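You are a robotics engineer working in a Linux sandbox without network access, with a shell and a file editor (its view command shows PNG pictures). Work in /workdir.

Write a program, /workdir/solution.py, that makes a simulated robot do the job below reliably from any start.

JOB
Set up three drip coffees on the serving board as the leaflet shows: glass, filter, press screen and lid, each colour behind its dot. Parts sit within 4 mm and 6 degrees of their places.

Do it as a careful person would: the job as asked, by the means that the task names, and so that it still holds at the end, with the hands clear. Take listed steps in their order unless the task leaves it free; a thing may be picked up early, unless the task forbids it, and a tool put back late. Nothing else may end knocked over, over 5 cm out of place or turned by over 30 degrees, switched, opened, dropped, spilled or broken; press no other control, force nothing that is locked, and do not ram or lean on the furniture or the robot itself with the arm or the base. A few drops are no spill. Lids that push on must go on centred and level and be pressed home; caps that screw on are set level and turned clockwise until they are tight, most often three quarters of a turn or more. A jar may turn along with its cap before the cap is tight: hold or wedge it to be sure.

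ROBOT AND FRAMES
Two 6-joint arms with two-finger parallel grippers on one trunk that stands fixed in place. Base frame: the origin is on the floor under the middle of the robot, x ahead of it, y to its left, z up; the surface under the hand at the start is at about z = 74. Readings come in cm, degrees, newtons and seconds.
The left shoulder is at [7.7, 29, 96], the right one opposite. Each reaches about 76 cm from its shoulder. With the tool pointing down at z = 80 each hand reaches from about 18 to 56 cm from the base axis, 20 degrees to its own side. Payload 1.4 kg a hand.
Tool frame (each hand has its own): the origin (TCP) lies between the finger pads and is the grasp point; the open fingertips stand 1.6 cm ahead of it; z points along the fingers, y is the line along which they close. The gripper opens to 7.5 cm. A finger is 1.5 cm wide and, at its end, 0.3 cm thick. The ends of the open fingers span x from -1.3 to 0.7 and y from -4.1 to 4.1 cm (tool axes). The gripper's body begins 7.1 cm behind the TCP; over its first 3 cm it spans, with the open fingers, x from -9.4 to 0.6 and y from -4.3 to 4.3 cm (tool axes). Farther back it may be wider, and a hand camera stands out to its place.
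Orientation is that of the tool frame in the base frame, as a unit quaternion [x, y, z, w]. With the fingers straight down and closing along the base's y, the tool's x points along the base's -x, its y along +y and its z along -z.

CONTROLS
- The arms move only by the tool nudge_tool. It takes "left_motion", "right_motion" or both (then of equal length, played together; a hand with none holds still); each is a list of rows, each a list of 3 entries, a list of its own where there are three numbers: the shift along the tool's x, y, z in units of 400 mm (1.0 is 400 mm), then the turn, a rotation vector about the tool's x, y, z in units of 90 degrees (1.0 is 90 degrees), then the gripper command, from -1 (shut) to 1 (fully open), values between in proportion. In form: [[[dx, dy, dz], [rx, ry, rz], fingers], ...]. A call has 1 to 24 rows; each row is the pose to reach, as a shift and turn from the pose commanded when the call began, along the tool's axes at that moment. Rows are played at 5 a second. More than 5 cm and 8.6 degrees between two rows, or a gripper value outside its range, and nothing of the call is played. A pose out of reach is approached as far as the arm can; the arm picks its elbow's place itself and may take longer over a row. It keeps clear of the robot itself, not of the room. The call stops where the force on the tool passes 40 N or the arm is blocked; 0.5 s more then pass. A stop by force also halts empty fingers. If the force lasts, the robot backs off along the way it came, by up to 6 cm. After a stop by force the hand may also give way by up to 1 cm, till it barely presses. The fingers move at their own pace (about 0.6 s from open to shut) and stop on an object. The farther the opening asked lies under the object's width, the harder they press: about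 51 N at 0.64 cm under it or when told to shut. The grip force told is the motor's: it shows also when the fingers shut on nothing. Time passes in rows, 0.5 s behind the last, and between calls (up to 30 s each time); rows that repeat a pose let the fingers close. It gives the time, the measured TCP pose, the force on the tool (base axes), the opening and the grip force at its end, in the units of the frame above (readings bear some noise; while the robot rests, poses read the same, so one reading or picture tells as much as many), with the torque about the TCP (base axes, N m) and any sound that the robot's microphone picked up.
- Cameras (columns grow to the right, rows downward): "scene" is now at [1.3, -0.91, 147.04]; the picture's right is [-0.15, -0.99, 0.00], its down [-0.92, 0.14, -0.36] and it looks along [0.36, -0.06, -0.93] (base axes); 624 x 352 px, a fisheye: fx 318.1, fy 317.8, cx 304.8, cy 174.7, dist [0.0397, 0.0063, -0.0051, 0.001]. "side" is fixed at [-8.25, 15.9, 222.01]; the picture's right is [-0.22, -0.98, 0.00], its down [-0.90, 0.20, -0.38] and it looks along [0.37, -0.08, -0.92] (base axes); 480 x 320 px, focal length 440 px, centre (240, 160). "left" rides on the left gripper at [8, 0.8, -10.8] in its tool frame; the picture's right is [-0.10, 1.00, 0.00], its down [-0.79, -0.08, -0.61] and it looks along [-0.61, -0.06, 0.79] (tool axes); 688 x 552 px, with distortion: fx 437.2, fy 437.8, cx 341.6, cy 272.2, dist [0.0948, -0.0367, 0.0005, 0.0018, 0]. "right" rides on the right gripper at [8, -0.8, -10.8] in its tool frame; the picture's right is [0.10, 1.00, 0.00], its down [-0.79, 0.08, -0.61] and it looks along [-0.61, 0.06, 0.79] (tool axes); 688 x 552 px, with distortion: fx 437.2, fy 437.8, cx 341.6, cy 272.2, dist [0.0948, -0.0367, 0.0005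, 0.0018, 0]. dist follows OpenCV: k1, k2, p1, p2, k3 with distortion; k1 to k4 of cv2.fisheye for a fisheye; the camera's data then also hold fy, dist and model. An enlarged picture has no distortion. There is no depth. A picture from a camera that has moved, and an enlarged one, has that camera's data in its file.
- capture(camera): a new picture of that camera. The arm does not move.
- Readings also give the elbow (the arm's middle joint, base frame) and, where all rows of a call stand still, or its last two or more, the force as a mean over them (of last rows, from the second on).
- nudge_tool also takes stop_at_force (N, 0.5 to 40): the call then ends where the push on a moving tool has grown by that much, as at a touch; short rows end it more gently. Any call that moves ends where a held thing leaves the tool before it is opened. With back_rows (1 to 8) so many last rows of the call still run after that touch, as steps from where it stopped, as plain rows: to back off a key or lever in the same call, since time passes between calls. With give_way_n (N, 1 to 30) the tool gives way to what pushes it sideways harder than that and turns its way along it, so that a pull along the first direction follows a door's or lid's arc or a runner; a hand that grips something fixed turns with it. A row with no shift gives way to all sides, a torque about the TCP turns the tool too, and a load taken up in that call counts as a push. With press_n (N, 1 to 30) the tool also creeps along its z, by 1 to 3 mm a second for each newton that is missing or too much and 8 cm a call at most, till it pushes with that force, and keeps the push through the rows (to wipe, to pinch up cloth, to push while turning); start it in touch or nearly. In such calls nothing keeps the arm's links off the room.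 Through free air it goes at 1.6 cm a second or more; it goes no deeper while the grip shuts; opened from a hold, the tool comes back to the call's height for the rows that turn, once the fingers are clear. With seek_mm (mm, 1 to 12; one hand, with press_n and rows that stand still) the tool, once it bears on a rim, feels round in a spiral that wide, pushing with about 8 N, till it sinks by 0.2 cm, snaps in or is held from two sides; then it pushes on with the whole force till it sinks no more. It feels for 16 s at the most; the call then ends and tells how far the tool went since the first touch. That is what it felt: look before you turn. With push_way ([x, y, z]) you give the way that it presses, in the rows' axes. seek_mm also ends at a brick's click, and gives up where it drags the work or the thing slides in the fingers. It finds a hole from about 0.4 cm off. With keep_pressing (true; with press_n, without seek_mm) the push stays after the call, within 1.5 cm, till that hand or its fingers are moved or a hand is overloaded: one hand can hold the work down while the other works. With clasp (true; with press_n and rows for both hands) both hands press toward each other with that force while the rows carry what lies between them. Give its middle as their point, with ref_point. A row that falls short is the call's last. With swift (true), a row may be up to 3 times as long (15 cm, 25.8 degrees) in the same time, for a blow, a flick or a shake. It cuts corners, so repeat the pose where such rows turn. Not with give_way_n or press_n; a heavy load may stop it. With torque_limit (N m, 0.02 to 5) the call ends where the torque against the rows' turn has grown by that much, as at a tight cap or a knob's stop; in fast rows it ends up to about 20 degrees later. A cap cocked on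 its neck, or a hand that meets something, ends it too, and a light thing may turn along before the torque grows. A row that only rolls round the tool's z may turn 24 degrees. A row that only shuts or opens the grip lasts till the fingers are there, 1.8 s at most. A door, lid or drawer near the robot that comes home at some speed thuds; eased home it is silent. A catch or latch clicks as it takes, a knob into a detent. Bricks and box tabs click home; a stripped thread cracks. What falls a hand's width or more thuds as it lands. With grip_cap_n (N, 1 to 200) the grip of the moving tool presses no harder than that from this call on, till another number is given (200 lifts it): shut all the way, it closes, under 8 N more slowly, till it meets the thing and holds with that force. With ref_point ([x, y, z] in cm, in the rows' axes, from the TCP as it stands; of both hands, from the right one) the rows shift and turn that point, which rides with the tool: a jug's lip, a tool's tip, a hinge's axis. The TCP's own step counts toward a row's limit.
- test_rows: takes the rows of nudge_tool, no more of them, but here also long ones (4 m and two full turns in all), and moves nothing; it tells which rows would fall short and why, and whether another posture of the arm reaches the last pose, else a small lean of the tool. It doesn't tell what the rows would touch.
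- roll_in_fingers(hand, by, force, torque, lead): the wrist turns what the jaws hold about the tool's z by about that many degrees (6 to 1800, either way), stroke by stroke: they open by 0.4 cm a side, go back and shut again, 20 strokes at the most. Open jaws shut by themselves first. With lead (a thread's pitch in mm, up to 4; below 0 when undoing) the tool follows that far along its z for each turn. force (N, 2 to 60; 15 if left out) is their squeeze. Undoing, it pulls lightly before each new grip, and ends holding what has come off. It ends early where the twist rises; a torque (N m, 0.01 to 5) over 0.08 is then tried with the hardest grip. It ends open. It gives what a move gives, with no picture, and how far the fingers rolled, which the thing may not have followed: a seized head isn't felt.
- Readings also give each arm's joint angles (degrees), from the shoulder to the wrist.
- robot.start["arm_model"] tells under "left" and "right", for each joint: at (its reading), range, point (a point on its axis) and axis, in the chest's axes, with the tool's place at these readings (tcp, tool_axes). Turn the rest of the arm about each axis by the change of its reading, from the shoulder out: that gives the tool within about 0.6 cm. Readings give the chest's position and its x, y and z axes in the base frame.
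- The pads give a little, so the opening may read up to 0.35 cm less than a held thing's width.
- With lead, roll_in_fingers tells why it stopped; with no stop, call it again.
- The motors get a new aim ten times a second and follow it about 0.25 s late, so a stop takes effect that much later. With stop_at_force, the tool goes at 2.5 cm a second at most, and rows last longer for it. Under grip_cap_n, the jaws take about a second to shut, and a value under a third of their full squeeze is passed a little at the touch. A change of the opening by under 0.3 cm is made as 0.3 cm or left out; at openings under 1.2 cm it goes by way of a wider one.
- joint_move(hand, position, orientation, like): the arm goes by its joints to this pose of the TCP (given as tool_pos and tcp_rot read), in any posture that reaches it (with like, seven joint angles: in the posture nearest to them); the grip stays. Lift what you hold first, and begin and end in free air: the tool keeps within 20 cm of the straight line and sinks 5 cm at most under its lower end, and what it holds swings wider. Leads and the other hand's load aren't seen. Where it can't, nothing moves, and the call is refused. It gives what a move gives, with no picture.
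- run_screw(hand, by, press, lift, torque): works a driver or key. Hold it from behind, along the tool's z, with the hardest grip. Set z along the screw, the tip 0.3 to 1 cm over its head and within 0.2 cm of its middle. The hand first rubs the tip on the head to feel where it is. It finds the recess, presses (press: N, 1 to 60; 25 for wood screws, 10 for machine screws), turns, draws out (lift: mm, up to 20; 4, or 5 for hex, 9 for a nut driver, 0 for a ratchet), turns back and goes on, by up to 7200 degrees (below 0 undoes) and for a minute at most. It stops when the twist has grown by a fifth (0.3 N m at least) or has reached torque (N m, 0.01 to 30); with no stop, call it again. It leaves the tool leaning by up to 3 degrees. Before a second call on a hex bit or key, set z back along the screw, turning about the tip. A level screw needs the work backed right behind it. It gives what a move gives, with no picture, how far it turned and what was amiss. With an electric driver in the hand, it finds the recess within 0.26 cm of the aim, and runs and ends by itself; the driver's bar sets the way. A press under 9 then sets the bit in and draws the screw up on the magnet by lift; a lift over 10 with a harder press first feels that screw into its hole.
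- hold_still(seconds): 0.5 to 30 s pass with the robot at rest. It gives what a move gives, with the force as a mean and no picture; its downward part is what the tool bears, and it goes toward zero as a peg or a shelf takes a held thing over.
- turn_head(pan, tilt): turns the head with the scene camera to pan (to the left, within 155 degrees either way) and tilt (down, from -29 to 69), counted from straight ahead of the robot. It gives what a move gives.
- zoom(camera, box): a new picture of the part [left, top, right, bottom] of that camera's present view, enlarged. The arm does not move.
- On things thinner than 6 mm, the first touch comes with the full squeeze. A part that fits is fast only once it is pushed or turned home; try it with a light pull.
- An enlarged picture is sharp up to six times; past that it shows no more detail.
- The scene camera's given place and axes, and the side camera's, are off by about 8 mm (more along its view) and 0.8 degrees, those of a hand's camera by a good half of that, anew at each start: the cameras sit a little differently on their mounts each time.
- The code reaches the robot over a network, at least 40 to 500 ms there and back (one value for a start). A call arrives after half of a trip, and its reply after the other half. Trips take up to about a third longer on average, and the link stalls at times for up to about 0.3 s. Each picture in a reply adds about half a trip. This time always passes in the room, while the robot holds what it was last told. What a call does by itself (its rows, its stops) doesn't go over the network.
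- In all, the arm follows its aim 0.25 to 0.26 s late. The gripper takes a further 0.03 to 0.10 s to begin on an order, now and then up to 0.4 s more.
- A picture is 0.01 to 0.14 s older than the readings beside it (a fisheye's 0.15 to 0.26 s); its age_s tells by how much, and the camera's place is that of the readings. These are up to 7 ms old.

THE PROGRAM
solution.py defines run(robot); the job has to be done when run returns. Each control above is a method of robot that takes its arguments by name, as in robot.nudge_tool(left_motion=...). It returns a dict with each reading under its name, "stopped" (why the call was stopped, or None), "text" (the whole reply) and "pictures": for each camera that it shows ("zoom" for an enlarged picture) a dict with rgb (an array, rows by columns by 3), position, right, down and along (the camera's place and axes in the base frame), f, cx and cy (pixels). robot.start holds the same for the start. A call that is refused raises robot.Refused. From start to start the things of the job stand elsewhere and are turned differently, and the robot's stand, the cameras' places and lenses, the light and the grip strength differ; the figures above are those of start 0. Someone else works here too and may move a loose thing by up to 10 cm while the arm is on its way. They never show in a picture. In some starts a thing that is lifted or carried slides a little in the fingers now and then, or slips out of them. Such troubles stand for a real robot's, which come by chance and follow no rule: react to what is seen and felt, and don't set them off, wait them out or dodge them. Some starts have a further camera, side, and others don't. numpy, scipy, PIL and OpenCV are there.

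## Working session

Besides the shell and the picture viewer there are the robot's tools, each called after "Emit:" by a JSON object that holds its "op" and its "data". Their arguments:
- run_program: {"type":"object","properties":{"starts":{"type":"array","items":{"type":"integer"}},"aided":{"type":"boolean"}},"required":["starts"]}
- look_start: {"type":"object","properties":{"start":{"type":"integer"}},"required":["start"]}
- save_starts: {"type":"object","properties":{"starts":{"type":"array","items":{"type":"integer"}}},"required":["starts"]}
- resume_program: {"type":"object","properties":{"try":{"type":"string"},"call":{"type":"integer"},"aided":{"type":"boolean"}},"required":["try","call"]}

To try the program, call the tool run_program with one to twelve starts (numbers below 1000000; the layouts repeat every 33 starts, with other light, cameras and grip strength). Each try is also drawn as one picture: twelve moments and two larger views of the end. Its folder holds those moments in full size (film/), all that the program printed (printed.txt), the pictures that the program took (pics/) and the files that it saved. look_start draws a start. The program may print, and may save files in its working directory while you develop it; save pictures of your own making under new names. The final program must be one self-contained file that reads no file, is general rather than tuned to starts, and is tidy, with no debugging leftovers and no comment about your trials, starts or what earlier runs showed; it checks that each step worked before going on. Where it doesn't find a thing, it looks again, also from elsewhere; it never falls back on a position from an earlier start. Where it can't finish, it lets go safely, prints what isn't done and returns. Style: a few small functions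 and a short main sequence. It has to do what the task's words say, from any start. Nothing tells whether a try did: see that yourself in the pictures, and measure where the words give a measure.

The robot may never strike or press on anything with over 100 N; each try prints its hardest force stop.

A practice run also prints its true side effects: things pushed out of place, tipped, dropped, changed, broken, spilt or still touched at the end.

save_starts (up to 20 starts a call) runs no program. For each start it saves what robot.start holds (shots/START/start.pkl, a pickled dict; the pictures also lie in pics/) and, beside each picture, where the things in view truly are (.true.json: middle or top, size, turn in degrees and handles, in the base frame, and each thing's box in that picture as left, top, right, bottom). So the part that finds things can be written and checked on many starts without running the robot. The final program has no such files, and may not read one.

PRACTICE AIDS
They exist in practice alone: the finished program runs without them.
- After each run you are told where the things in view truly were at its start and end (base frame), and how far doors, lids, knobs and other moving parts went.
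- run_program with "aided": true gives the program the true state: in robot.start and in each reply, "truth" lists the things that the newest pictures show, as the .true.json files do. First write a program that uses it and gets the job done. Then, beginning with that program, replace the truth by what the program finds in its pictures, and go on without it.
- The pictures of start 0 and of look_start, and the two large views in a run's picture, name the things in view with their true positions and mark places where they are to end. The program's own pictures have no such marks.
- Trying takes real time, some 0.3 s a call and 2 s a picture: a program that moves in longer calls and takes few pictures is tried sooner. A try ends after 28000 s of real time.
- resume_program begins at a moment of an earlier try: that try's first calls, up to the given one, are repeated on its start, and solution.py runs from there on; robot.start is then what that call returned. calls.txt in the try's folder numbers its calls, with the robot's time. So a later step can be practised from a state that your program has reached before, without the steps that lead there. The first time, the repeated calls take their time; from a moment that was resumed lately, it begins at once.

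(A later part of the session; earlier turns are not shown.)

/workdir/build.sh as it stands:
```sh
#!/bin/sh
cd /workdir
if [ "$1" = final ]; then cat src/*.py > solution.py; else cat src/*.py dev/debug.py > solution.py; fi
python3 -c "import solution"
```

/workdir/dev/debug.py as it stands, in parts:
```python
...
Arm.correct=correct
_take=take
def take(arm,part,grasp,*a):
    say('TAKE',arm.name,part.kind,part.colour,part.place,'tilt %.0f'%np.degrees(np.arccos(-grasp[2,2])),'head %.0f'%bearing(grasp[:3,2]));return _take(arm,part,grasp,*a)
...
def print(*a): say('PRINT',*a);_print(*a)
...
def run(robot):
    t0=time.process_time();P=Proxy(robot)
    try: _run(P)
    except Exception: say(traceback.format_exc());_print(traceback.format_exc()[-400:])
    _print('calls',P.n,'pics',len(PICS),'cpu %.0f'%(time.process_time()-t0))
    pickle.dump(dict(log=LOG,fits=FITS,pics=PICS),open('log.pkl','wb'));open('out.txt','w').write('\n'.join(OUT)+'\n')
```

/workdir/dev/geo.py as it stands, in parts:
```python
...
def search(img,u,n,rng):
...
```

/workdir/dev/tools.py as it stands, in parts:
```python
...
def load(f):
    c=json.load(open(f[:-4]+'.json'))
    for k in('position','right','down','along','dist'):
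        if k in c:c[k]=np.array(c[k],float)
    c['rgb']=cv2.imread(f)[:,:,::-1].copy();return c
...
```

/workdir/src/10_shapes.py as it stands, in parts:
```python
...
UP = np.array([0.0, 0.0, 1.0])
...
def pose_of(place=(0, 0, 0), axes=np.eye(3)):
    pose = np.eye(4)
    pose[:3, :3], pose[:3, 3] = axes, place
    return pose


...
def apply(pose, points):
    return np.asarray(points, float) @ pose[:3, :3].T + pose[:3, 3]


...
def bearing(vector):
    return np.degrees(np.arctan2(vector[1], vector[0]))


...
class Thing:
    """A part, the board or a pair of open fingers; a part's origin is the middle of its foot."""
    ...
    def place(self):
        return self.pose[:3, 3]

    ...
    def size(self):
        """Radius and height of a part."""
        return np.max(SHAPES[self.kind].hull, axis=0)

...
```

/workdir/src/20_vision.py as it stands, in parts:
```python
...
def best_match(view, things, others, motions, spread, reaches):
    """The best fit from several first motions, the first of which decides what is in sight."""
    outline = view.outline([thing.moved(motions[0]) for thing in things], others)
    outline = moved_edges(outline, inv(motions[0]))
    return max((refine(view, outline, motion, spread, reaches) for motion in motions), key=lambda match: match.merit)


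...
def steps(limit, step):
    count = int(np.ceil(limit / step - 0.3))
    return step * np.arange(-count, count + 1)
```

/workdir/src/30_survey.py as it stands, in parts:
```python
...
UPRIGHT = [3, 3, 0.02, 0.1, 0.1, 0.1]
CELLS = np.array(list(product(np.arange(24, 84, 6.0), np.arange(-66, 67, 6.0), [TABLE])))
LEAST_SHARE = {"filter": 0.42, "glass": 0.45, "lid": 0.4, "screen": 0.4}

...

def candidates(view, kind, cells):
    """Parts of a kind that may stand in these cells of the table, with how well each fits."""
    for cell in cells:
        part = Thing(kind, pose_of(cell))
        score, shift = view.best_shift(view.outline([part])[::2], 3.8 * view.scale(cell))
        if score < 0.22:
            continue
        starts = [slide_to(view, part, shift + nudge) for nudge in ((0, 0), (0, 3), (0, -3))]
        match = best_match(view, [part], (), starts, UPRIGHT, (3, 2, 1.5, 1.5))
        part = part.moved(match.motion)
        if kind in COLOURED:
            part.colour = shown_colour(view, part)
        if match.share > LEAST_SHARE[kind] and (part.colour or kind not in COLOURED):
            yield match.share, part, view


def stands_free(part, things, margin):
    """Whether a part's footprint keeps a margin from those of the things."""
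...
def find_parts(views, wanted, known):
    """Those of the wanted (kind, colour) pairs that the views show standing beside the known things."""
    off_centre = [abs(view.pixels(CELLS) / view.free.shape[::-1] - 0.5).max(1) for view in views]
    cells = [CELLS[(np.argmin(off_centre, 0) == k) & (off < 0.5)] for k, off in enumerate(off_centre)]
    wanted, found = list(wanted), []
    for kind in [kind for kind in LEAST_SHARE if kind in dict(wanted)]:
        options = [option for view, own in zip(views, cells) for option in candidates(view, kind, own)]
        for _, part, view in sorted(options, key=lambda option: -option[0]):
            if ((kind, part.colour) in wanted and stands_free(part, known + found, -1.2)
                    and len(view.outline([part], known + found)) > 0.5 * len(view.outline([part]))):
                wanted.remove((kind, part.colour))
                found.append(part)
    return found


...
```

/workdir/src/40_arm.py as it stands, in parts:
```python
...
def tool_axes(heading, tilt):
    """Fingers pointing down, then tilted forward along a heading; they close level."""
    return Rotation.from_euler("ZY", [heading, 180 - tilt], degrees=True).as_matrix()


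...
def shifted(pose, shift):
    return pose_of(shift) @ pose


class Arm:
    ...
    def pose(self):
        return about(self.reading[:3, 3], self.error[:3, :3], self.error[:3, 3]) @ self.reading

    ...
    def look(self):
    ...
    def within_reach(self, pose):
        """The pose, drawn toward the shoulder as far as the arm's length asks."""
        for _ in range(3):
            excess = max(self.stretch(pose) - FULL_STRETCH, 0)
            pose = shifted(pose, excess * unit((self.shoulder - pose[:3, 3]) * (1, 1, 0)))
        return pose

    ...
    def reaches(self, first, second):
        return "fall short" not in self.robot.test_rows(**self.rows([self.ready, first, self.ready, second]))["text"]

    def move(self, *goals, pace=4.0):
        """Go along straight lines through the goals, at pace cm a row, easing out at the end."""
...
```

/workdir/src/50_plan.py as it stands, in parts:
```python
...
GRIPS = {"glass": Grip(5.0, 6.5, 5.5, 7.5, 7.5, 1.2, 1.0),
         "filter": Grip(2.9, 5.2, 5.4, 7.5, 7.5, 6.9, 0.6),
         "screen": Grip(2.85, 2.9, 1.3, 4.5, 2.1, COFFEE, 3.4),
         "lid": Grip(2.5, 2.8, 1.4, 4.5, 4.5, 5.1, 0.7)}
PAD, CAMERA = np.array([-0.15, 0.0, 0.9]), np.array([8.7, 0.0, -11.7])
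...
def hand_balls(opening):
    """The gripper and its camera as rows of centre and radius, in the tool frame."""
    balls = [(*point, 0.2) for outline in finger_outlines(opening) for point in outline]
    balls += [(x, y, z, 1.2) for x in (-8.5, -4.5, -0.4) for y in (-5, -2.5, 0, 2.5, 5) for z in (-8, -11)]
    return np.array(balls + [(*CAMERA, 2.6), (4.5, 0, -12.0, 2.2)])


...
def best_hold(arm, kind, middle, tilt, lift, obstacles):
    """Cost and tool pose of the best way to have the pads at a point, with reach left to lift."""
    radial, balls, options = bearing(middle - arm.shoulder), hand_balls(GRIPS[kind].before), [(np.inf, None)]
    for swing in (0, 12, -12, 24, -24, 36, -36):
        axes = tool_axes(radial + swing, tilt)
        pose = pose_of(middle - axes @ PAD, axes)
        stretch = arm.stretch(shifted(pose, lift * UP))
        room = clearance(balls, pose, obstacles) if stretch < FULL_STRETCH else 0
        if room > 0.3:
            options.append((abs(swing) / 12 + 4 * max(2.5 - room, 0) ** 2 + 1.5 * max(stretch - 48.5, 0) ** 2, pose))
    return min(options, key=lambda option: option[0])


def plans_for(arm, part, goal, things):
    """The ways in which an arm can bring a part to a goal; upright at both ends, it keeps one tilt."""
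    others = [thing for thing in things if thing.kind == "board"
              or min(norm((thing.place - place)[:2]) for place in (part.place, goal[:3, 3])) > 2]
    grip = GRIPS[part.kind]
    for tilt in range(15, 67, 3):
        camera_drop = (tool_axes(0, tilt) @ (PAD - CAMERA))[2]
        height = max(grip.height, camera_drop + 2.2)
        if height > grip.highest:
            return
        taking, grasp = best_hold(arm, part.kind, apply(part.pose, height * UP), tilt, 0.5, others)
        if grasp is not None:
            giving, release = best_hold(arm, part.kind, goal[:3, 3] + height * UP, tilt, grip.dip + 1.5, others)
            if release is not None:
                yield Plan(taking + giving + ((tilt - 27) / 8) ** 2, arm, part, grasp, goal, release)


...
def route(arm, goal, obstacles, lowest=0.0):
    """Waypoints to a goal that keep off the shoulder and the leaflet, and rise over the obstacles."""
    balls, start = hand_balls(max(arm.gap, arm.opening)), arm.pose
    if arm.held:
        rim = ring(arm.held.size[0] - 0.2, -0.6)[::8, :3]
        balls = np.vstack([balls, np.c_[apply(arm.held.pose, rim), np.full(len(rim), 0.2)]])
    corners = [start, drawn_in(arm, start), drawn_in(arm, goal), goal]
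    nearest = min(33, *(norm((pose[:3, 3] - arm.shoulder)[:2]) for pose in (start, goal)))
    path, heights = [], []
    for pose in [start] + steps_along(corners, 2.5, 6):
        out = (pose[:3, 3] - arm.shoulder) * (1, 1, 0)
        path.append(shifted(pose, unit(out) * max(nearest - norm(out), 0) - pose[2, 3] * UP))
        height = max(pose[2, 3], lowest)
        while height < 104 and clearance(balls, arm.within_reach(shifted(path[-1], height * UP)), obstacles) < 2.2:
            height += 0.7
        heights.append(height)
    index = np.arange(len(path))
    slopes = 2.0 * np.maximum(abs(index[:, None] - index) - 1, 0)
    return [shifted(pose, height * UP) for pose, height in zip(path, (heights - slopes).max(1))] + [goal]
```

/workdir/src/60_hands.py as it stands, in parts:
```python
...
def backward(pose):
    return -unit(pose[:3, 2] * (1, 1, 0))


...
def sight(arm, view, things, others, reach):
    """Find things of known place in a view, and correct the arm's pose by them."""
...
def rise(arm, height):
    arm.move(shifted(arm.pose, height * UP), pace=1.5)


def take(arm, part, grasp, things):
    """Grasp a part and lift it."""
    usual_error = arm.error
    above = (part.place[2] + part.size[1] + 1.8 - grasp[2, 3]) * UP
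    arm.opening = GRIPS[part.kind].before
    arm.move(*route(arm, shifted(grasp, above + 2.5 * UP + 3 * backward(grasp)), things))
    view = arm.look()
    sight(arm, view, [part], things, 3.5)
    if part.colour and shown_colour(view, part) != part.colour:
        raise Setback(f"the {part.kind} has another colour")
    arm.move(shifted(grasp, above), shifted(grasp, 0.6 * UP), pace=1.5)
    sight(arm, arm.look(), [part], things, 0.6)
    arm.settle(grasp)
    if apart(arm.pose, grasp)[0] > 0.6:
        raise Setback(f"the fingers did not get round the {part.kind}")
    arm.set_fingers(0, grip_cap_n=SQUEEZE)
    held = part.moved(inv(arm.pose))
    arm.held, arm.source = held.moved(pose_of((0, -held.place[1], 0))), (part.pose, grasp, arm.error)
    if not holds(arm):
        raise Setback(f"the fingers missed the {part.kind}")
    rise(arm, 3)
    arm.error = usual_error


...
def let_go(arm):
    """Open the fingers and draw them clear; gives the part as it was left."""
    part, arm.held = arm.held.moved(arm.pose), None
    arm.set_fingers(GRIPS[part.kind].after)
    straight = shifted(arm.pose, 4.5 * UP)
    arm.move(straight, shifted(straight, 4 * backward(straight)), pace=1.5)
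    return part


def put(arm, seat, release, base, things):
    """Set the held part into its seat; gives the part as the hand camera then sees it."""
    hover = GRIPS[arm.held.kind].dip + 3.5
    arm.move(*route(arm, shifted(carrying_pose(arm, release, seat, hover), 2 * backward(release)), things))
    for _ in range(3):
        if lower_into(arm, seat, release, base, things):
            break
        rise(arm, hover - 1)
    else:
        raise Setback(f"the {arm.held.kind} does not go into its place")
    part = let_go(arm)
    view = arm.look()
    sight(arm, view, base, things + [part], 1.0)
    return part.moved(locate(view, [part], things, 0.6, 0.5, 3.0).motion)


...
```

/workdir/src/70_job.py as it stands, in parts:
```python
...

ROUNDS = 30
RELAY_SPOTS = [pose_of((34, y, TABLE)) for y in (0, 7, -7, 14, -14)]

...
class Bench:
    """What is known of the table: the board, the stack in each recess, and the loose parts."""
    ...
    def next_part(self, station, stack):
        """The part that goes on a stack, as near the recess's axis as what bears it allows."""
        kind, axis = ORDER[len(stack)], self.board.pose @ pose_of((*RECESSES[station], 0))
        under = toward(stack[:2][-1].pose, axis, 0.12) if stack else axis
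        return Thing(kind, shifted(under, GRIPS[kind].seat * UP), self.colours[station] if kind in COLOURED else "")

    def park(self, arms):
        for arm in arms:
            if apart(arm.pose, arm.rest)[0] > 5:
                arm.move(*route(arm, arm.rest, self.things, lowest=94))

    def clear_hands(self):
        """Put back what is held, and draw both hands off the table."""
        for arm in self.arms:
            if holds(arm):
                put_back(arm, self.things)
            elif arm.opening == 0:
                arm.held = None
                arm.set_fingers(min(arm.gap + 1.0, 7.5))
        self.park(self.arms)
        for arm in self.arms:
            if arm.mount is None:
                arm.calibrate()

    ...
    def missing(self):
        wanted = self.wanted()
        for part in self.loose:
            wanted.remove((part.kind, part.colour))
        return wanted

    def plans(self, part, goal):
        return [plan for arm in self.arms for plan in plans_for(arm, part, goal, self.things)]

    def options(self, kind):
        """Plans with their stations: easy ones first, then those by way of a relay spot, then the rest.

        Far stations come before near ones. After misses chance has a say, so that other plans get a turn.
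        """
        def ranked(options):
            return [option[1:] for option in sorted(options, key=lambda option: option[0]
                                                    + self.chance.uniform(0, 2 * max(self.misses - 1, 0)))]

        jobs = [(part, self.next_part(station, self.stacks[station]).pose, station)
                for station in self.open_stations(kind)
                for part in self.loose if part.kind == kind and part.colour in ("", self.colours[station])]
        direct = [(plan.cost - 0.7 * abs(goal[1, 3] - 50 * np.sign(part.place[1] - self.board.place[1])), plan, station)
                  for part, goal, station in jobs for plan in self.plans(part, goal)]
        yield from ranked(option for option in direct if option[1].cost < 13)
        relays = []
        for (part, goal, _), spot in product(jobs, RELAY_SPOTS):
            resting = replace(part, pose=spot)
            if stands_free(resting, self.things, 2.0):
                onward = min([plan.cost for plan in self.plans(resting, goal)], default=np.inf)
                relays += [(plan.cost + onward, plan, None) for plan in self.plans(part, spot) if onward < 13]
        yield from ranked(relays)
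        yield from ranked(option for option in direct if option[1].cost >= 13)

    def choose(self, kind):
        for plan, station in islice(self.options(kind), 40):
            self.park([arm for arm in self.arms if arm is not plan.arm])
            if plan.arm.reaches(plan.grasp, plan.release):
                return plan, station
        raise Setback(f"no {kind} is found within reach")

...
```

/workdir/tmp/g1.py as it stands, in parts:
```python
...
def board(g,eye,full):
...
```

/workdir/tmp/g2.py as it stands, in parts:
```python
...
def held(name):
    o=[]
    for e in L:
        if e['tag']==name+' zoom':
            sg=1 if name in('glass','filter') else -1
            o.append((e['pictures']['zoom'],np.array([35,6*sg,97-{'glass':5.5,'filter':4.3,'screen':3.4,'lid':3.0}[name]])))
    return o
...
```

```bash
cd /workdir && cp -r src tmp/src_012 && python3 - <<'E'
import re
def sub(f,a,b):
    s=open(f).read();assert s.count(a)==1,(f,a,s.count(a));open(f,'w').write(s.replace(a,b))
f='src/50_plan.py'
sub(f,'''    return np.array(balls + [(*CAMERA, 2.6), (4.5, 0, -12.0, 2.2)])''','''    return np.array(balls + [(*CAMERA, 2.6), (4.5, 0, -12.0, 2.2), (-4.4, 0, -15, 4.5), (-4.4, 0, -21, 4.5)])''')
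sub(f,'"""The gripper and its camera as rows','"""The gripper, its camera and the wrist as rows')
sub(f,'''    radial, balls, options = bearing(middle - arm.shoulder), hand_balls(GRIPS[kind].before), [(np.inf, None)]
    for swing in (0, 12, -12, 24, -24, 36, -36):
        axes''','''    radial, balls, best = bearing(middle - arm.shoulder), hand_balls(GRIPS[kind].before), (np.inf, None)
    for swing in sorted(steps(84, 12), key=abs):
        if abs(swing) / 12 > best[0]:
            break
        axes''')
sub(f,'''        if room > 0.3:
            options.append((abs(swing) / 12 + 4 * max(2.5 - room, 0) ** 2 + 1.5 * max(stretch - 48.5, 0) ** 2, pose))
    return min(options, key=lambda option: option[0])''','''        cost = abs(swing) / 12 + 4 * max(2.5 - room, 0) ** 2 + 1.5 * max(stretch - 48.5, 0) ** 2
        if room > 0.3 and cost < best[0]:
            best = cost, pose
    return best


def beside(place, things):
    """The things other than the parts stacked at a place."""
    return [thing for thing in things if thing.kind == "board" or norm((thing.place - place)[:2]) > 2]''')
sub(f,'''    others = [thing for thing in things if thing.kind == "board"
              or min(norm((thing.place - place)[:2]) for place in (part.place, goal[:3, 3])) > 2]
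    grip = GRIPS[part.kind]
''','''    grip, others = GRIPS[part.kind], beside(part.place, things)
''')
sub(f,'''            giving, release = best_hold(arm, part.kind, goal[:3, 3] + height * UP, tilt, grip.dip + 1.5, others)''','''            giving, release = best_hold(arm, part.kind, apply(goal, height * UP), tilt, grip.dip + 1.5,
                                        beside(goal[:3, 3], others))''')
sub(f,'''"""Waypoints to a goal that keep off the shoulder and the leaflet, and rise over the obstacles."""''','''"""Waypoints to a goal, or over it, that keep off the shoulder and the leaflet and clear the obstacles."""''')
sub(f,'''(heights - slopes).max(1))] + [goal]''','''(heights - slopes).max(1))]''')
f='src/60_hands.py'
sub(f,'''    above = (part.place[2] + part.size[1] + 1.8 - grasp[2, 3]) * UP
''','''    above = part.place[2] + part.size[1] + 4.3 - grasp[2, 3]
''')
sub(f,'''shifted(grasp, above + 2.5 * UP + 3 * backward(grasp))''','''shifted(grasp, above * UP + 3 * backward(grasp))''')
sub(f,'''    arm.move(shifted(grasp, above), shifted(grasp, 0.6 * UP), pace=1.5)''','''    above = max(above - 2.5, (arm.pose - grasp)[2, 3] - 1)
    arm.move(shifted(grasp, above * UP), shifted(grasp, 0.6 * UP), pace=1.5)''')
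sub(f,'''    straight = shifted(arm.pose, 4.5 * UP)
    arm.move(straight, shifted(straight, 4 * backward(straight)), pace=1.5)
    return part''','''    rise(arm, 4.5)
    return part''')
sub(f,'''    part = let_go(arm)
    view''','''    part = let_go(arm)
    arm.move(shifted(arm.pose, 4 * backward(arm.pose)), pace=1.5)
    view''')
f='src/30_survey.py'
sub(f,'''LEAST_SHARE = {"filter": 0.42, "glass": 0.45, "lid": 0.4, "screen": 0.4}''','''LEAST_SHARE = {"filter": 0.42, "glass": 0.48, "lid": 0.55, "screen": 0.46}''')
sub(f,'''def candidates(view, kind, cells):''','''def candidates(view, kind, cells, known):''')
sub(f,'''best_match(view, [part], (), starts, UPRIGHT''','''best_match(view, [part], known, starts, UPRIGHT''')
sub(f,'''candidates(view, kind, own)]''','''candidates(view, kind, own, known)]''')
f='src/70_job.py'
sub(f,'''    def choose(self, kind):
        for plan, station in islice(self.options(kind), 40):
            self.park([arm for arm in self.arms if arm is not plan.arm])
            if plan.arm.reaches(plan.grasp, plan.release):
                return plan, station
        raise''','''    def search(self, arm, kind):
        """Look for parts of a kind anew with a hand camera, from where it sees behind the stacks."""
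        self.make_way(arm)
        lookout = pose_of(self.board.place + (2, 22 * arm.side, 22), tool_axes(-60 * arm.side, 3))
        arm.move(*route(arm, arm.within_reach(lookout), self.things))
        view = arm.look()
        sight(arm, view, self.placed + [self.board], self.loose, 3.5)
        self.loose = [part for part in self.loose if part.kind != kind]
        self.loose += find_parts([view], [want for want in self.missing() if want[0] == kind], self.things)

    def choose(self, kind):
        for looker in [None] + self.arms[::-1]:
            if looker:
                self.search(looker, kind)
            for plan, station in islice(self.options(kind), 40):
                self.make_way(plan.arm)
                if plan.arm.reaches(plan.grasp, plan.release):
                    return plan, station
        raise''')
sub(f,'''    def clear_hands(self):''','''    def make_way(self, worker):
        self.park([arm for arm in self.arms if arm is not worker])

    def clear_hands(self):''')
E
./build.sh; python3 dev/plansim.py | grep -E "NONE|R:|\((9|[1-9][0-9])\)|^16|^13"; grep -n -B3 -A3 "SURVEY" runs/012_start13/out.txt | sed -n 1,0p; grep -nE "^ *[0-9]+ t|SURVEY|PRINT" runs/012_start13/out.txt | grep -B2 -E "SURVEY.*\[3, 3, 2\]" | head -5 | cut -c1-170;  grep -nE "^ *[0-9]+ t|SURVEY|PRINT" runs/012_start16/out.txt | grep -B2 -E "SURVEY.*\[3, 3, 2\]" | head -5 | cut -c1-170
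```

```text
 5 [54.  7.] | r2:27(0) l1:27(0) l0:30(0) | l2:36(1) l1:27(0) l0:54(13) | l0:36(3) l1:42(4) r2:33(1) | r1:42(4) r2:30(0) rR:36(1) l0:27(0)  t2
 8 [49.  2.] | r2:27(0) l1:27(0) l0:27(0) | l1:27(0) l2:48(12) l0:27(0) | l0:33(1) r1:30(0) r2:27(0) | r0:42(4) r1:30(0) r2:27(0)  t1
13 [49. -5.] | r2:30(1) l1:27(0) l0:27(3) | l2:42(5) l1:30(0) l0:27(0) | r0:33(1) r1:27(0) r2:24(0) | r0:39(2) r1:27(0) r2:27(0)  t2
15 [49. 12.] | l2:27(0) l1:27(0) l0:27(0) | l2:27(0) l1:27(0) l0:27(0) | l0:27(0) r1:42(4) r2:30(0) | r1:42(5) r2:27(0) rR:27(0) l0:27(0)  t1
16 [49. -8.] | r2:27(0) l1:30(0) l0:27(0) | r2:42(4) l1:36(1) l0:36(1) | r0:30(0) r1:27(0) rR:21(14) r2:27(0) | r0:30(0) r1:27(0) r2:27(0)  t2
17 [54.  7.] | r2:27(0) l1:27(0) l0:27(0) | l2:36(1) l1:48(8) l0:45(5) | l0:27(0) l1:36(3) r2:30(0) | r1:42(4) r2:36(2) rR:30(0) l0:27(0)  t2
31 [49. -8.] | r2:27(0) l1:30(0) l0:27(0) | l1:33(1) l0:27(0) lR:27(0) r2:27(0) | r0:30(0) r1:27(0) r2:24(0) | r1:27(0) r0:48(8) r2:27(0)  t2
17-      fit15 seen_at filter share 0.18 m 0.18 [ 0.01 -0.27  0.  ] [-3.1  1.6  0. ]
412:PRINT Looking again: no screen is found within reach.
413:216 t424 r rows 21 [ 21.1  -48.3   98.82] F [-0.3  2.3 -1.8] gap 2.09 0.1   
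430:SURVEY [49.09 -6.69 74.01] [3, 3, 2] missing [] off-table []
431:PRINT Looking again: no screen is found within reach.
448:SURVEY [48.94 -6.65 74.02] [3, 3, 2] missing [] off-table []
328:PRINT Looking again: no screen is found within reach.
329:181 t309 r rows 21 [ 22.16 -47.5   98.12] F [-1.7  3.7 -2.2] gap 2.08 0.2   
346:SURVEY [48.84 -7.88 74.02] [3, 3, 2] missing [('screen', '')] off-table []
347:PRINT Looking again: no screen is found within reach.
364:SURVEY [48.91 -7.83 74.02] [3, 3, 2] missing [] off-table []
```

```bash
cd /workdir && cat > tmp/x3.py <<'E'
exec(open('/workdir/dev/lib.py').read())
import types
st=pickle.load(open(f'shots/0/start.pkl','rb'));B=Bench(types.SimpleNamespace(start=st));B.colours=['red','yellow','blue']
for kind,n,bd in (('screen',2,(48.7,-8)),('lid',3,(48.7,2)),('lid',3,(53.7,-3)),('filter',1,(48.7,7))):
    B.board=Thing('board',pose_of((*bd,74)));B.stacks=[[],[],[]]
    for k in range(n):
        for i in range(3):B.stacks[i].append(B.next_part(i,B.stacks[i]))
    print(kind,bd)
    ys=np.arange(-60,40,3.) if kind!='filter' else np.arange(-30,66,3.)
    print('   ',' '.join('%3d'%y for y in ys))
    for x in np.arange(78,20,-3.):
        o=''
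        for y in ys:
            p=Thing(kind,pose_of((x,y,74)))
            if not stands_free(p,B.things,0.3): o+='  # ';continue
            spot=RELAY_SPOTS[0] if x>40 else RELAY_SPOTS[3 if y<0 else 4]
            c=min([q.cost for q in B.plans(p,spot)],default=np.inf);o+='%3d '%c if c<999 else '  . '
        print('%3d'%x,o)
E
python3 tmp/x3.py
```

```text
screen (48.7, -8)
    -60 -57 -54 -51 -48 -45 -42 -39 -36 -33 -30 -27 -24 -21 -18 -15 -12  -9  -6  -3   0   3   6   9  12  15  18  21  24  27  30  33  36  39
 78   .   .   .   .   .   .   .   .   .   .   .   .   .   .   .   .   .   .   .   .   .   .   .   .   .   .   .   .   .   .   .   .   .   . 
 75   .   .   .   .  21  17  15  14  13  12  12  12  13  14  15  17  21   .   .   .   .   .   .   .  21  17  15  14  13  12  12  12  13  14 
 72   .  21  16  13  11   9   8   7   6   6   6   6   8  12  13  14  17  20  21  26   .  26  18  13  11   9   8   7   6   6   6   6   6   7 
 69  14  11   9   6   5   4   3   3   2   2   2   2   4   5   8  12  14  18  21  23  26  15  10   6   5   4   3   3   2   2   2   2   2   3 
 66   8   5   4   3   2   1   1   0   0   0   0   0   1   3   3   7  10  13  17  21  16   7   4   3   2   1   1   0   0   0   0   0   0   0 
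 63   3   2   1   0   0   0   0   0   0   0   0   0   1   2   7   6  10  11  16  22  21  11   4   0   0   0   0   0   0   0   0   0   0   0 
 60   1   0   0   0   0   0   0   0   0   0   0   0   3   9  17  18  15  19  25   .  35  16   7   1   0   0   0   0   0   0   0   0   0   0 
 57   0   0   0   0   0   0   0   0   0   0   0   5   #   #   #   #   #   #   #   #   #   #   #   #   2   0   0   0   0   0   0   0   0   0 
 54   0   0   0   0   0   0   0   0   0   0   0   7   #   #   #   #   #   #   #   #   #   #   #   #   3   0   0   0   0   0   0   0   0   0 
 51   0   0   0   0   0   0   0   0   0   0   0   7   #   #   #   #   #   #   #   #   #   #   #   #   4   0   0   0   0   0   0   0   0   0 
 48   0   0   0   0   0   0   0   0   0   0   0   7   #   #   #   #   #   #   #   #   #   #   #   #   3   0   0   0   0   0   0   0   0   0 
 45   0   0   0   0   0   0   0   0   0   0   0   6   #   #   #   #   #   #   #   #   #   #   #   #   1   0   0   0   0   0   0   0   0   0 
 42   0   0   0   0   0   0   0   0   0   0   0   4   #   #   #   #   #   #   #   #   #   #   #   #   1   0   0   0   0   0   0   0   0   0 
 39   0   0   0   0   0   0   0   0   0   0   0   0   0   0   0   0   0   1   1   1   2   1   1   0   0   0   0   0   0   0   0   0   0   0 
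 36   0   0   0   0   0   0   0   0   0   0   0   0   0   0   0   0   0   0   0   0   0   0   0   0   0   0   0   0   0   0   0   0   0   0 
 33   0   0   0   0   0   0   0   0   0   0   0   0   0   0   0   0   0   0   0   0   0   0   0   0   0   0   0   0   0   0   0   0   0   0 
 30   0   0   0   0   0   0   0   0   0   0   0   0   0   0   0   0   0   0   0   0   0   0   0   0   0   0   0   0   0   0   0   0   0   0 
 27   0   0   0   0   0   0   0   0   0   0   0   0   0   0   0   0   0   0   0   0   0   0   0   0   0   0   0   0   0   0   0   0   0   0 
 24   0   0   0   0   0   0   0   0   0   0   0   0   0   0   0   0   0   0   0   0   0   0   0   0   0   0   0   0   0   0   0   0   0   0 
 21   0   0   0   0   0   0   0   0   0   0   0   0   0   0   0   0   0   0   0   0   0   0   0   0   0   0   0   0   0   0   0   0   0   0 
lid (48.7, 2)
    -60 -57 -54 -51 -48 -45 -42 -39 -36 -33 -30 -27 -24 -21 -18 -15 -12  -9  -6  -3   0   3   6   9  12  15  18  21  24  27  30  33  36  39
 78   .   .   .   .   .   .   .   .   .   .   .   .   .   .   .   .   .   .   .   .   .   .   .   .   .   .   .   .   .   .   .   .   .   . 
 75   .   .   .   .  21  17  15  14  13  12  12  12  13  14  15  17  21   .   .   .   .   .   .   .  21  17  15  14  13  12  12  12  13  14 
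 72   .  21  16  13  11   9   8   7   6   6   6   6   6   7   8   9  12  20  21  26   .  26  21  20  17  14  10   7   6   6   6   6   6   7 
 69  14  11   9   6   5   4   3   3   2   2   2   2   2   3   3   4   6  11  22  23  26  23  22  18  10   6   3   3   2   2   2   2   2   3 
 66   8   5   4   3   2   1   1   0   0   0   0   0   0   0   1   1   3   4  10  22  23  22  18  10   5   2   1   0   0   0   0   0   0   0 
 63   3   2   1   0   0   0   0   0   0   0   0   0   0   0   0   0   2   7  13  17  23  23  10  12   7   2   1   0   0   0   0   0   0   0 
 60   1   0   0   0   0   0   0   0   0   0   0   0   0   0   0   2   6  15  26   .  43  18   .   .  18   8   3   0   0   0   0   0   0   0 
 57   0   0   0   0   0   0   0   0   0   0   0   0   0   0   3   #   #   #   #   #   #   #   #   #   #   #   #   6   0   0   0   0   0   0 
 54   0   0   0   0   0   0   0   0   0   0   0   0   0   0   4   #   #   #   #   #   #   #   #   #   #   #   #   7   0   0   0   0   0   0 
 51   0   0   0   0   0   0   0   0   0   0   0   0   0   0   5   #   #   #   #   #   #   #   #   #   #   #   #   6   0   0   0   0   0   0 
 48   0   0   0   0   0   0   0   0   0   0   0   0   0   0   3   #   #   #   #   #   #   #   #   #   #   #   #   6   0   0   0   0   0   0 
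 45   0   0   0   0   0   0   0   0   0   0   0   0   0   0   2   #   #   #   #   #   #   #   #   #   #   #   #   6   0   0   0   0   0   0 
 42   0   0   0   0   0   0   0   0   0   0   0   0   0   0   2   #   #   #   #   #   #   #   #   #   #   #   #   4   0   0   0   0   0   0 
 39   0   0   0   0   0   0   0   0   0   0   0   0   0   0   0   0   1   1   1   1   2   1   1   1   1   0   0   0   0   0   0   0   0   0 
 36   0   0   0   0   0   0   0   0   0   0   0   0   0   0   0   0   0   0   0   0   0   0   0   0   0   0   0   0   0   0   0   0   0   0 
 33   0   0   0   0   0   0   0   0   0   0   0   0   0   0   0   0   0   0   0   0   0   0   0   0   0   0   0   0   0   0   0   0   0   0 
 30   0   0   0   0   0   0   0   0   0   0   0   0   0   0   0   0   0   0   0   0   0   0   0   0   0   0   0   0   0   0   0   0   0   0 
 27   0   0   0   0   0   0   0   0   0   0   0   0   0   0   0   0   0   0   0   0   0   0   0   0   0   0   0   0   0   0   0   0   0   0 
 24   0   0   0   0   0   0   0   0   0   0   0   0   0   0   0   0   0   0   0   0   0   0   0   0   0   0   0   0   0   0   0   0   0   0 
 21   0   0   0   0   0   0   0   0   0   0   0   0   0   0   0   0   0   0   0   0   0   0   0   0   0   0   0   0   0   0   0   0   0   0 
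lid (53.7, -3)
    -60 -57 -54 -51 -48 -45 -42 -39 -36 -33 -30 -27 -24 -21 -18 -15 -12  -9  -6  -3   0   3   6   9  12  15  18  21  24  27  30  33  36  39
 78   .   .   .   .   .   .   .   .   .   .   .   .   .   .   .   .   .   .   .   .   .   .   .   .   .   .   .   .   .   .   .   .   .   . 
 75   .   .   .   .  21  17  15  14  13  12  12  12  13  16  17   .   .   .   .   .   .   .   .   .  25  17  15  14  13  12  12  12  13  14 
 72   .  21  16  13  11   9   8   7   6   6   6   6   6   7  10  15  28   .   .   .   .   .  32  20  12   9   8   7   6   6   6   6   6   7 
 69  14  11   9   6   5   4   3   3   2   2   2   2   2   3   6  13  23   .   .   .   .   .  29  18   7   4   3   3   2   2   2   2   2   3 
 66   8   5   4   3   2   1   1   0   0   0   0   0   0   3  11  19   .   .   .   .   .   .  41  19   8   4   1   0   0   0   0   0   0   0 
 63   3   2   1   0   0   0   0   0   0   0   0   0   0  12  25   .   .   .   .   .   .   .   .   .  22  14   0   0   0   0   0   0   0   0 
 60   1   0   0   0   0   0   0   0   0   0   0   0   0   #   #   #   #   #   #   #   #   #   #   #   #   #   0   0   0   0   0   0   0   0 
 57   0   0   0   0   0   0   0   0   0   0   0   0   1   #   #   #   #   #   #   #   #   #   #   #   #   #   1   0   0   0   0   0   0   0 
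 54   0   0   0   0   0   0   0   0   0   0   0   0   3   #   #   #   #   #   #   #   #   #   #   #   #   #   3   0   0   0   0   0   0   0 
 51   0   0   0   0   0   0   0   0   0   0   0   0   1   #   #   #   #   #   #   #   #   #   #   #   #   #   1   0   0   0   0   0   0   0 
 48   0   0   0   0   0   0   0   0   0   0   0   0   0   #   #   #   #   #   #   #   #   #   #   #   #   #   0   0   0   0   0   0   0   0 
 45   0   0   0   0   0   0   0   0   0   0   0   0   0   #   #   #   #   #   #   #   #   #   #   #   #   #   0   0   0   0   0   0   0   0 
 42   0   0   0   0   0   0   0   0   0   0   0   0   0   0   0   0   0   0   0   0   0   0   0   0   0   0   0   0   0   0   0   0   0   0 
 39   0   0   0   0   0   0   0   0   0   0   0   0   0   0   0   0   0   0   0   0   0   0   0   0   0   0   0   0   0   0   0   0   0   0 
 36   0   0   0   0   0   0   0   0   0   0   0   0   0   0   0   0   0   0   0   0   0   0   0   0   0   0   0   0   0   0   0   0   0   0 
 33   0   0   0   0   0   0   0   0   0   0   0   0   0   0   0   0   0   0   0   0   0   0   0   0   0   0   0   0   0   0   0   0   0   0 
 30   0   0   0   0   0   0   0   0   0   0   0   0   0   0   0   0   0   0   0   0   0   0   0   0   0   0   0   0   0   0   0   0   0   0 
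 27   0   0   0   0   0   0   0   0   0   0   0   0   0   0   0   0   0   0   0   0   0   0   0   0   0   0   0   0   0   0   0   0   0   0 
 24   0   0   0   0   0   0   0   0   0   0   0   0   0   0   0   0   0   0   0   0   0   0   0   0   0   0   0   0   0   0   0   0   0   0 
 21   0   0   0   0   0   0   0   0   0   0   0   0   0   0   0   0   0   0   0   0   0   0   0   0   0   0   0   0   0   0   0   0   0   0 
filter (48.7, 7)
    -30 -27 -24 -21 -18 -15 -12  -9  -6  -3   0   3   6   9  12  15  18  21  24  27  30  33  36  39  42  45  48  51  54  57  60  63
 78  22  22  23  25  27  29  34   .   .   .   .   .   .   .  34  29  27  25  23  22  22  22  23  25  27  29  34   .   .   .   .   . 
 75  12  12  13  14  15  17  19  23  27  33   .  33  27  23  19  17  15  14  13  12  12  12  13  14  15  17  19  23  27  33   .   . 
 72   6   6   6   7   8   9  11  13  18  23  27  23  21  20  17  14  13  11   8   6   6   6   6   7   8   9  11  13  16  19  24  31 
 69   2   2   2   3   3   4   5   6  10  17  24  23  21  17  14  10   7   4   2   2   2   2   2   3   3   4   5   6   9  11  14  19 
 66   0   0   0   0   1   1   2   3   4   8  20  19  17  13  10   4   3   2   0   0   0   0   0   0   1   1   2   3   4   5   8  11 
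 63   0   0   0   0   0   0   0   0   1   4   9  19  15  11   4   4   2   1   0   0   0   0   0   0   0   0   0   0   1   2   3   5 
 60   0   0   0   0   0   0   0   1   5  11  17  24  26  15  13   8   4   1   0   0   0   0   0   0   0   0   0   0   0   0   1   2 
 57   0   0   0   0   0   0   #   #   #   #   #   #   #   #   #   #   #   #   #   2   0   0   0   0   0   0   0   0   0   0   0   0 
 54   0   0   0   0   0   0   #   #   #   #   #   #   #   #   #   #   #   #   #   5   0   0   0   0   0   0   0   0   0   0   0   0 
 51   0   0   0   0   0   0   #   #   #   #   #   #   #   #   #   #   #   #   #   5   0   0   0   0   0   0   0   0   0   0   0   0 
 48   0   0   0   0   0   0   #   #   #   #   #   #   #   #   #   #   #   #   #   5   0   0   0   0   0   0   0   0   0   0   0   0 
 45   0   0   0   0   0   0   #   #   #   #   #   #   #   #   #   #   #   #   #   5   0   0   0   0   0   0   0   0   0   0   0   0 
 42   0   0   0   0   0   0   #   #   #   #   #   #   #   #   #   #   #   #   #   3   0   0   0   0   0   0   0   0   0   0   0   0 
 39   0   0   0   0   0   0   #   #   #   #   #   #   #   #   #   #   #   #   #   0   0   0   0   0   0   0   0   0   0   0   0   0 
 36   0   0   0   0   0   0   0   0   0   0   0   0   0   0   0   0   0   0   0   0   0   0   0   0   0   0   0   0   0   0   0   0 
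 33   0   0   0   0   0   0   0   0   0   0   0   0   0   0   0   0   0   0   0   0   0   0   0   0   0   0   0   0   0   0   0   0 
 30   0   0   0   0   0   0   0   0   0   0   0   0   0   0   0   0   0   0   0   0   0   0   0   0   0   0   0   0   0   0   0   0 
 27   0   0   0   0   0   0   0   0   0   0   0   0   0   0   0   0   0   0   0   0   0   0   0   0   0   0   0   0   0   0   0   0 
 24   0   0   0   0   0   0   0   0   0   0   0   0   0   0   0   0   0   0   0   0   0   0   0   0   0   0   0   0   0   0   0   0 
 21   0   0   0   0   0   0   0   0   0   0   0   0   0   0   0   0   0   0   0   0   0   0   0   0   0   0   0   0   0   0   0   0 
```

```bash
cd /workdir && python3 - <<'E'
def sub(f,a,b):
    s=open(f).read();assert s.count(a)==1,(f,a,s.count(a));open(f,'w').write(s.replace(a,b))
f='src/70_job.py'
sub(f,'''relays += [(plan.cost + onward, plan, None) for plan in self.plans(part, spot) if onward < 13]
        yield from ranked(relays)
        yield from ranked(option for option in direct if option[1].cost >= 13)''','''hard += [(plan.cost + onward + 3, plan, None) for plan in self.plans(part, spot) if onward < EASY]
        yield from ranked(hard)''')
sub(f,'''option[1].cost < 13)
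        relays = []
''','''option[1].cost < EASY)
        hard = [(plan.cost, plan, station) for _, plan, station in direct if plan.cost >= EASY]
''')
sub(f,'ROUNDS = 30\n','ROUNDS, EASY = 30, 13\n')
sub(f,'easy ones first, then those by way of a relay spot, then the rest.','easy ones first, then hard ones and those by way of a relay spot.')
f='dev/debug.py'
sub(f,'''_take=take
''','''SIGHTS=[]
_sight=sight
def sight(arm,view,things,others,reach):
    _sight(arm,view,things,others,reach)
    SIGHTS.append(dict(call=view.picture['call'],fit=len(FITS)-1,arm=arm.name,pose=arm.pose,who=sys._getframe(1).f_code.co_name,reach=reach,things=[(t.kind,t.pose,t.colour) for t in things],held=arm.held and (arm.held.kind,arm.pose@arm.held.pose,arm.held.colour)))
_take=take
''')
sub(f,'pics=PICS)','pics=PICS,sights=SIGHTS)')
E
./build.sh; python3 -c "
import json;print(json.load(open('shots/0/pics/000_right.true.json')))" | cut -c1-900
```

```text
{'time_s': 0.0, 'things': [{'name': 'coffee glass', 'centre': [36.7, 24.5, 77.8], 'size': [5.8, 5.8, 7.5], 'yaw': -119.0, 'tilt': 0, 'foot_top_z': [74.0, 81.5]}, {'name': 'coffee filter', 'centre': [35.4, 45.9, 76.9], 'size': [7.8, 7.8, 5.8], 'yaw': -73.0, 'tilt': 0, 'foot_top_z': [74.0, 79.8]}, {'name': 'press screen', 'centre': [36.7, -19.1, 75.6], 'size': [4.6, 4.6, 3.2], 'yaw': -100.0, 'tilt': 0, 'foot_top_z': [74.0, 77.2], 'box': [591, 234, 656, 286]}, {'name': 'filter lid', 'centre': [35.6, -41.8, 75.4], 'size': [5.8, 5.8, 2.8], 'yaw': -109.0, 'tilt': 0, 'foot_top_z': [74.0, 76.8], 'box': [324, 175, 398, 243]}, {'name': 'coffee glass', 'centre': [51.3, 23.3, 77.8], 'size': [5.8, 5.8, 7.5], 'yaw': -103.0, 'tilt': 0, 'foot_top_z': [74.0, 81.5]}, {'name': 'coffee filter', 'centre': [48.8, 34.5, 76.9], 'size': [7.8, 7.8, 5.8], 'yaw': 29.0,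 'tilt': 0, 'foot_top_z': [74.0, 79.8]}, {'name
```

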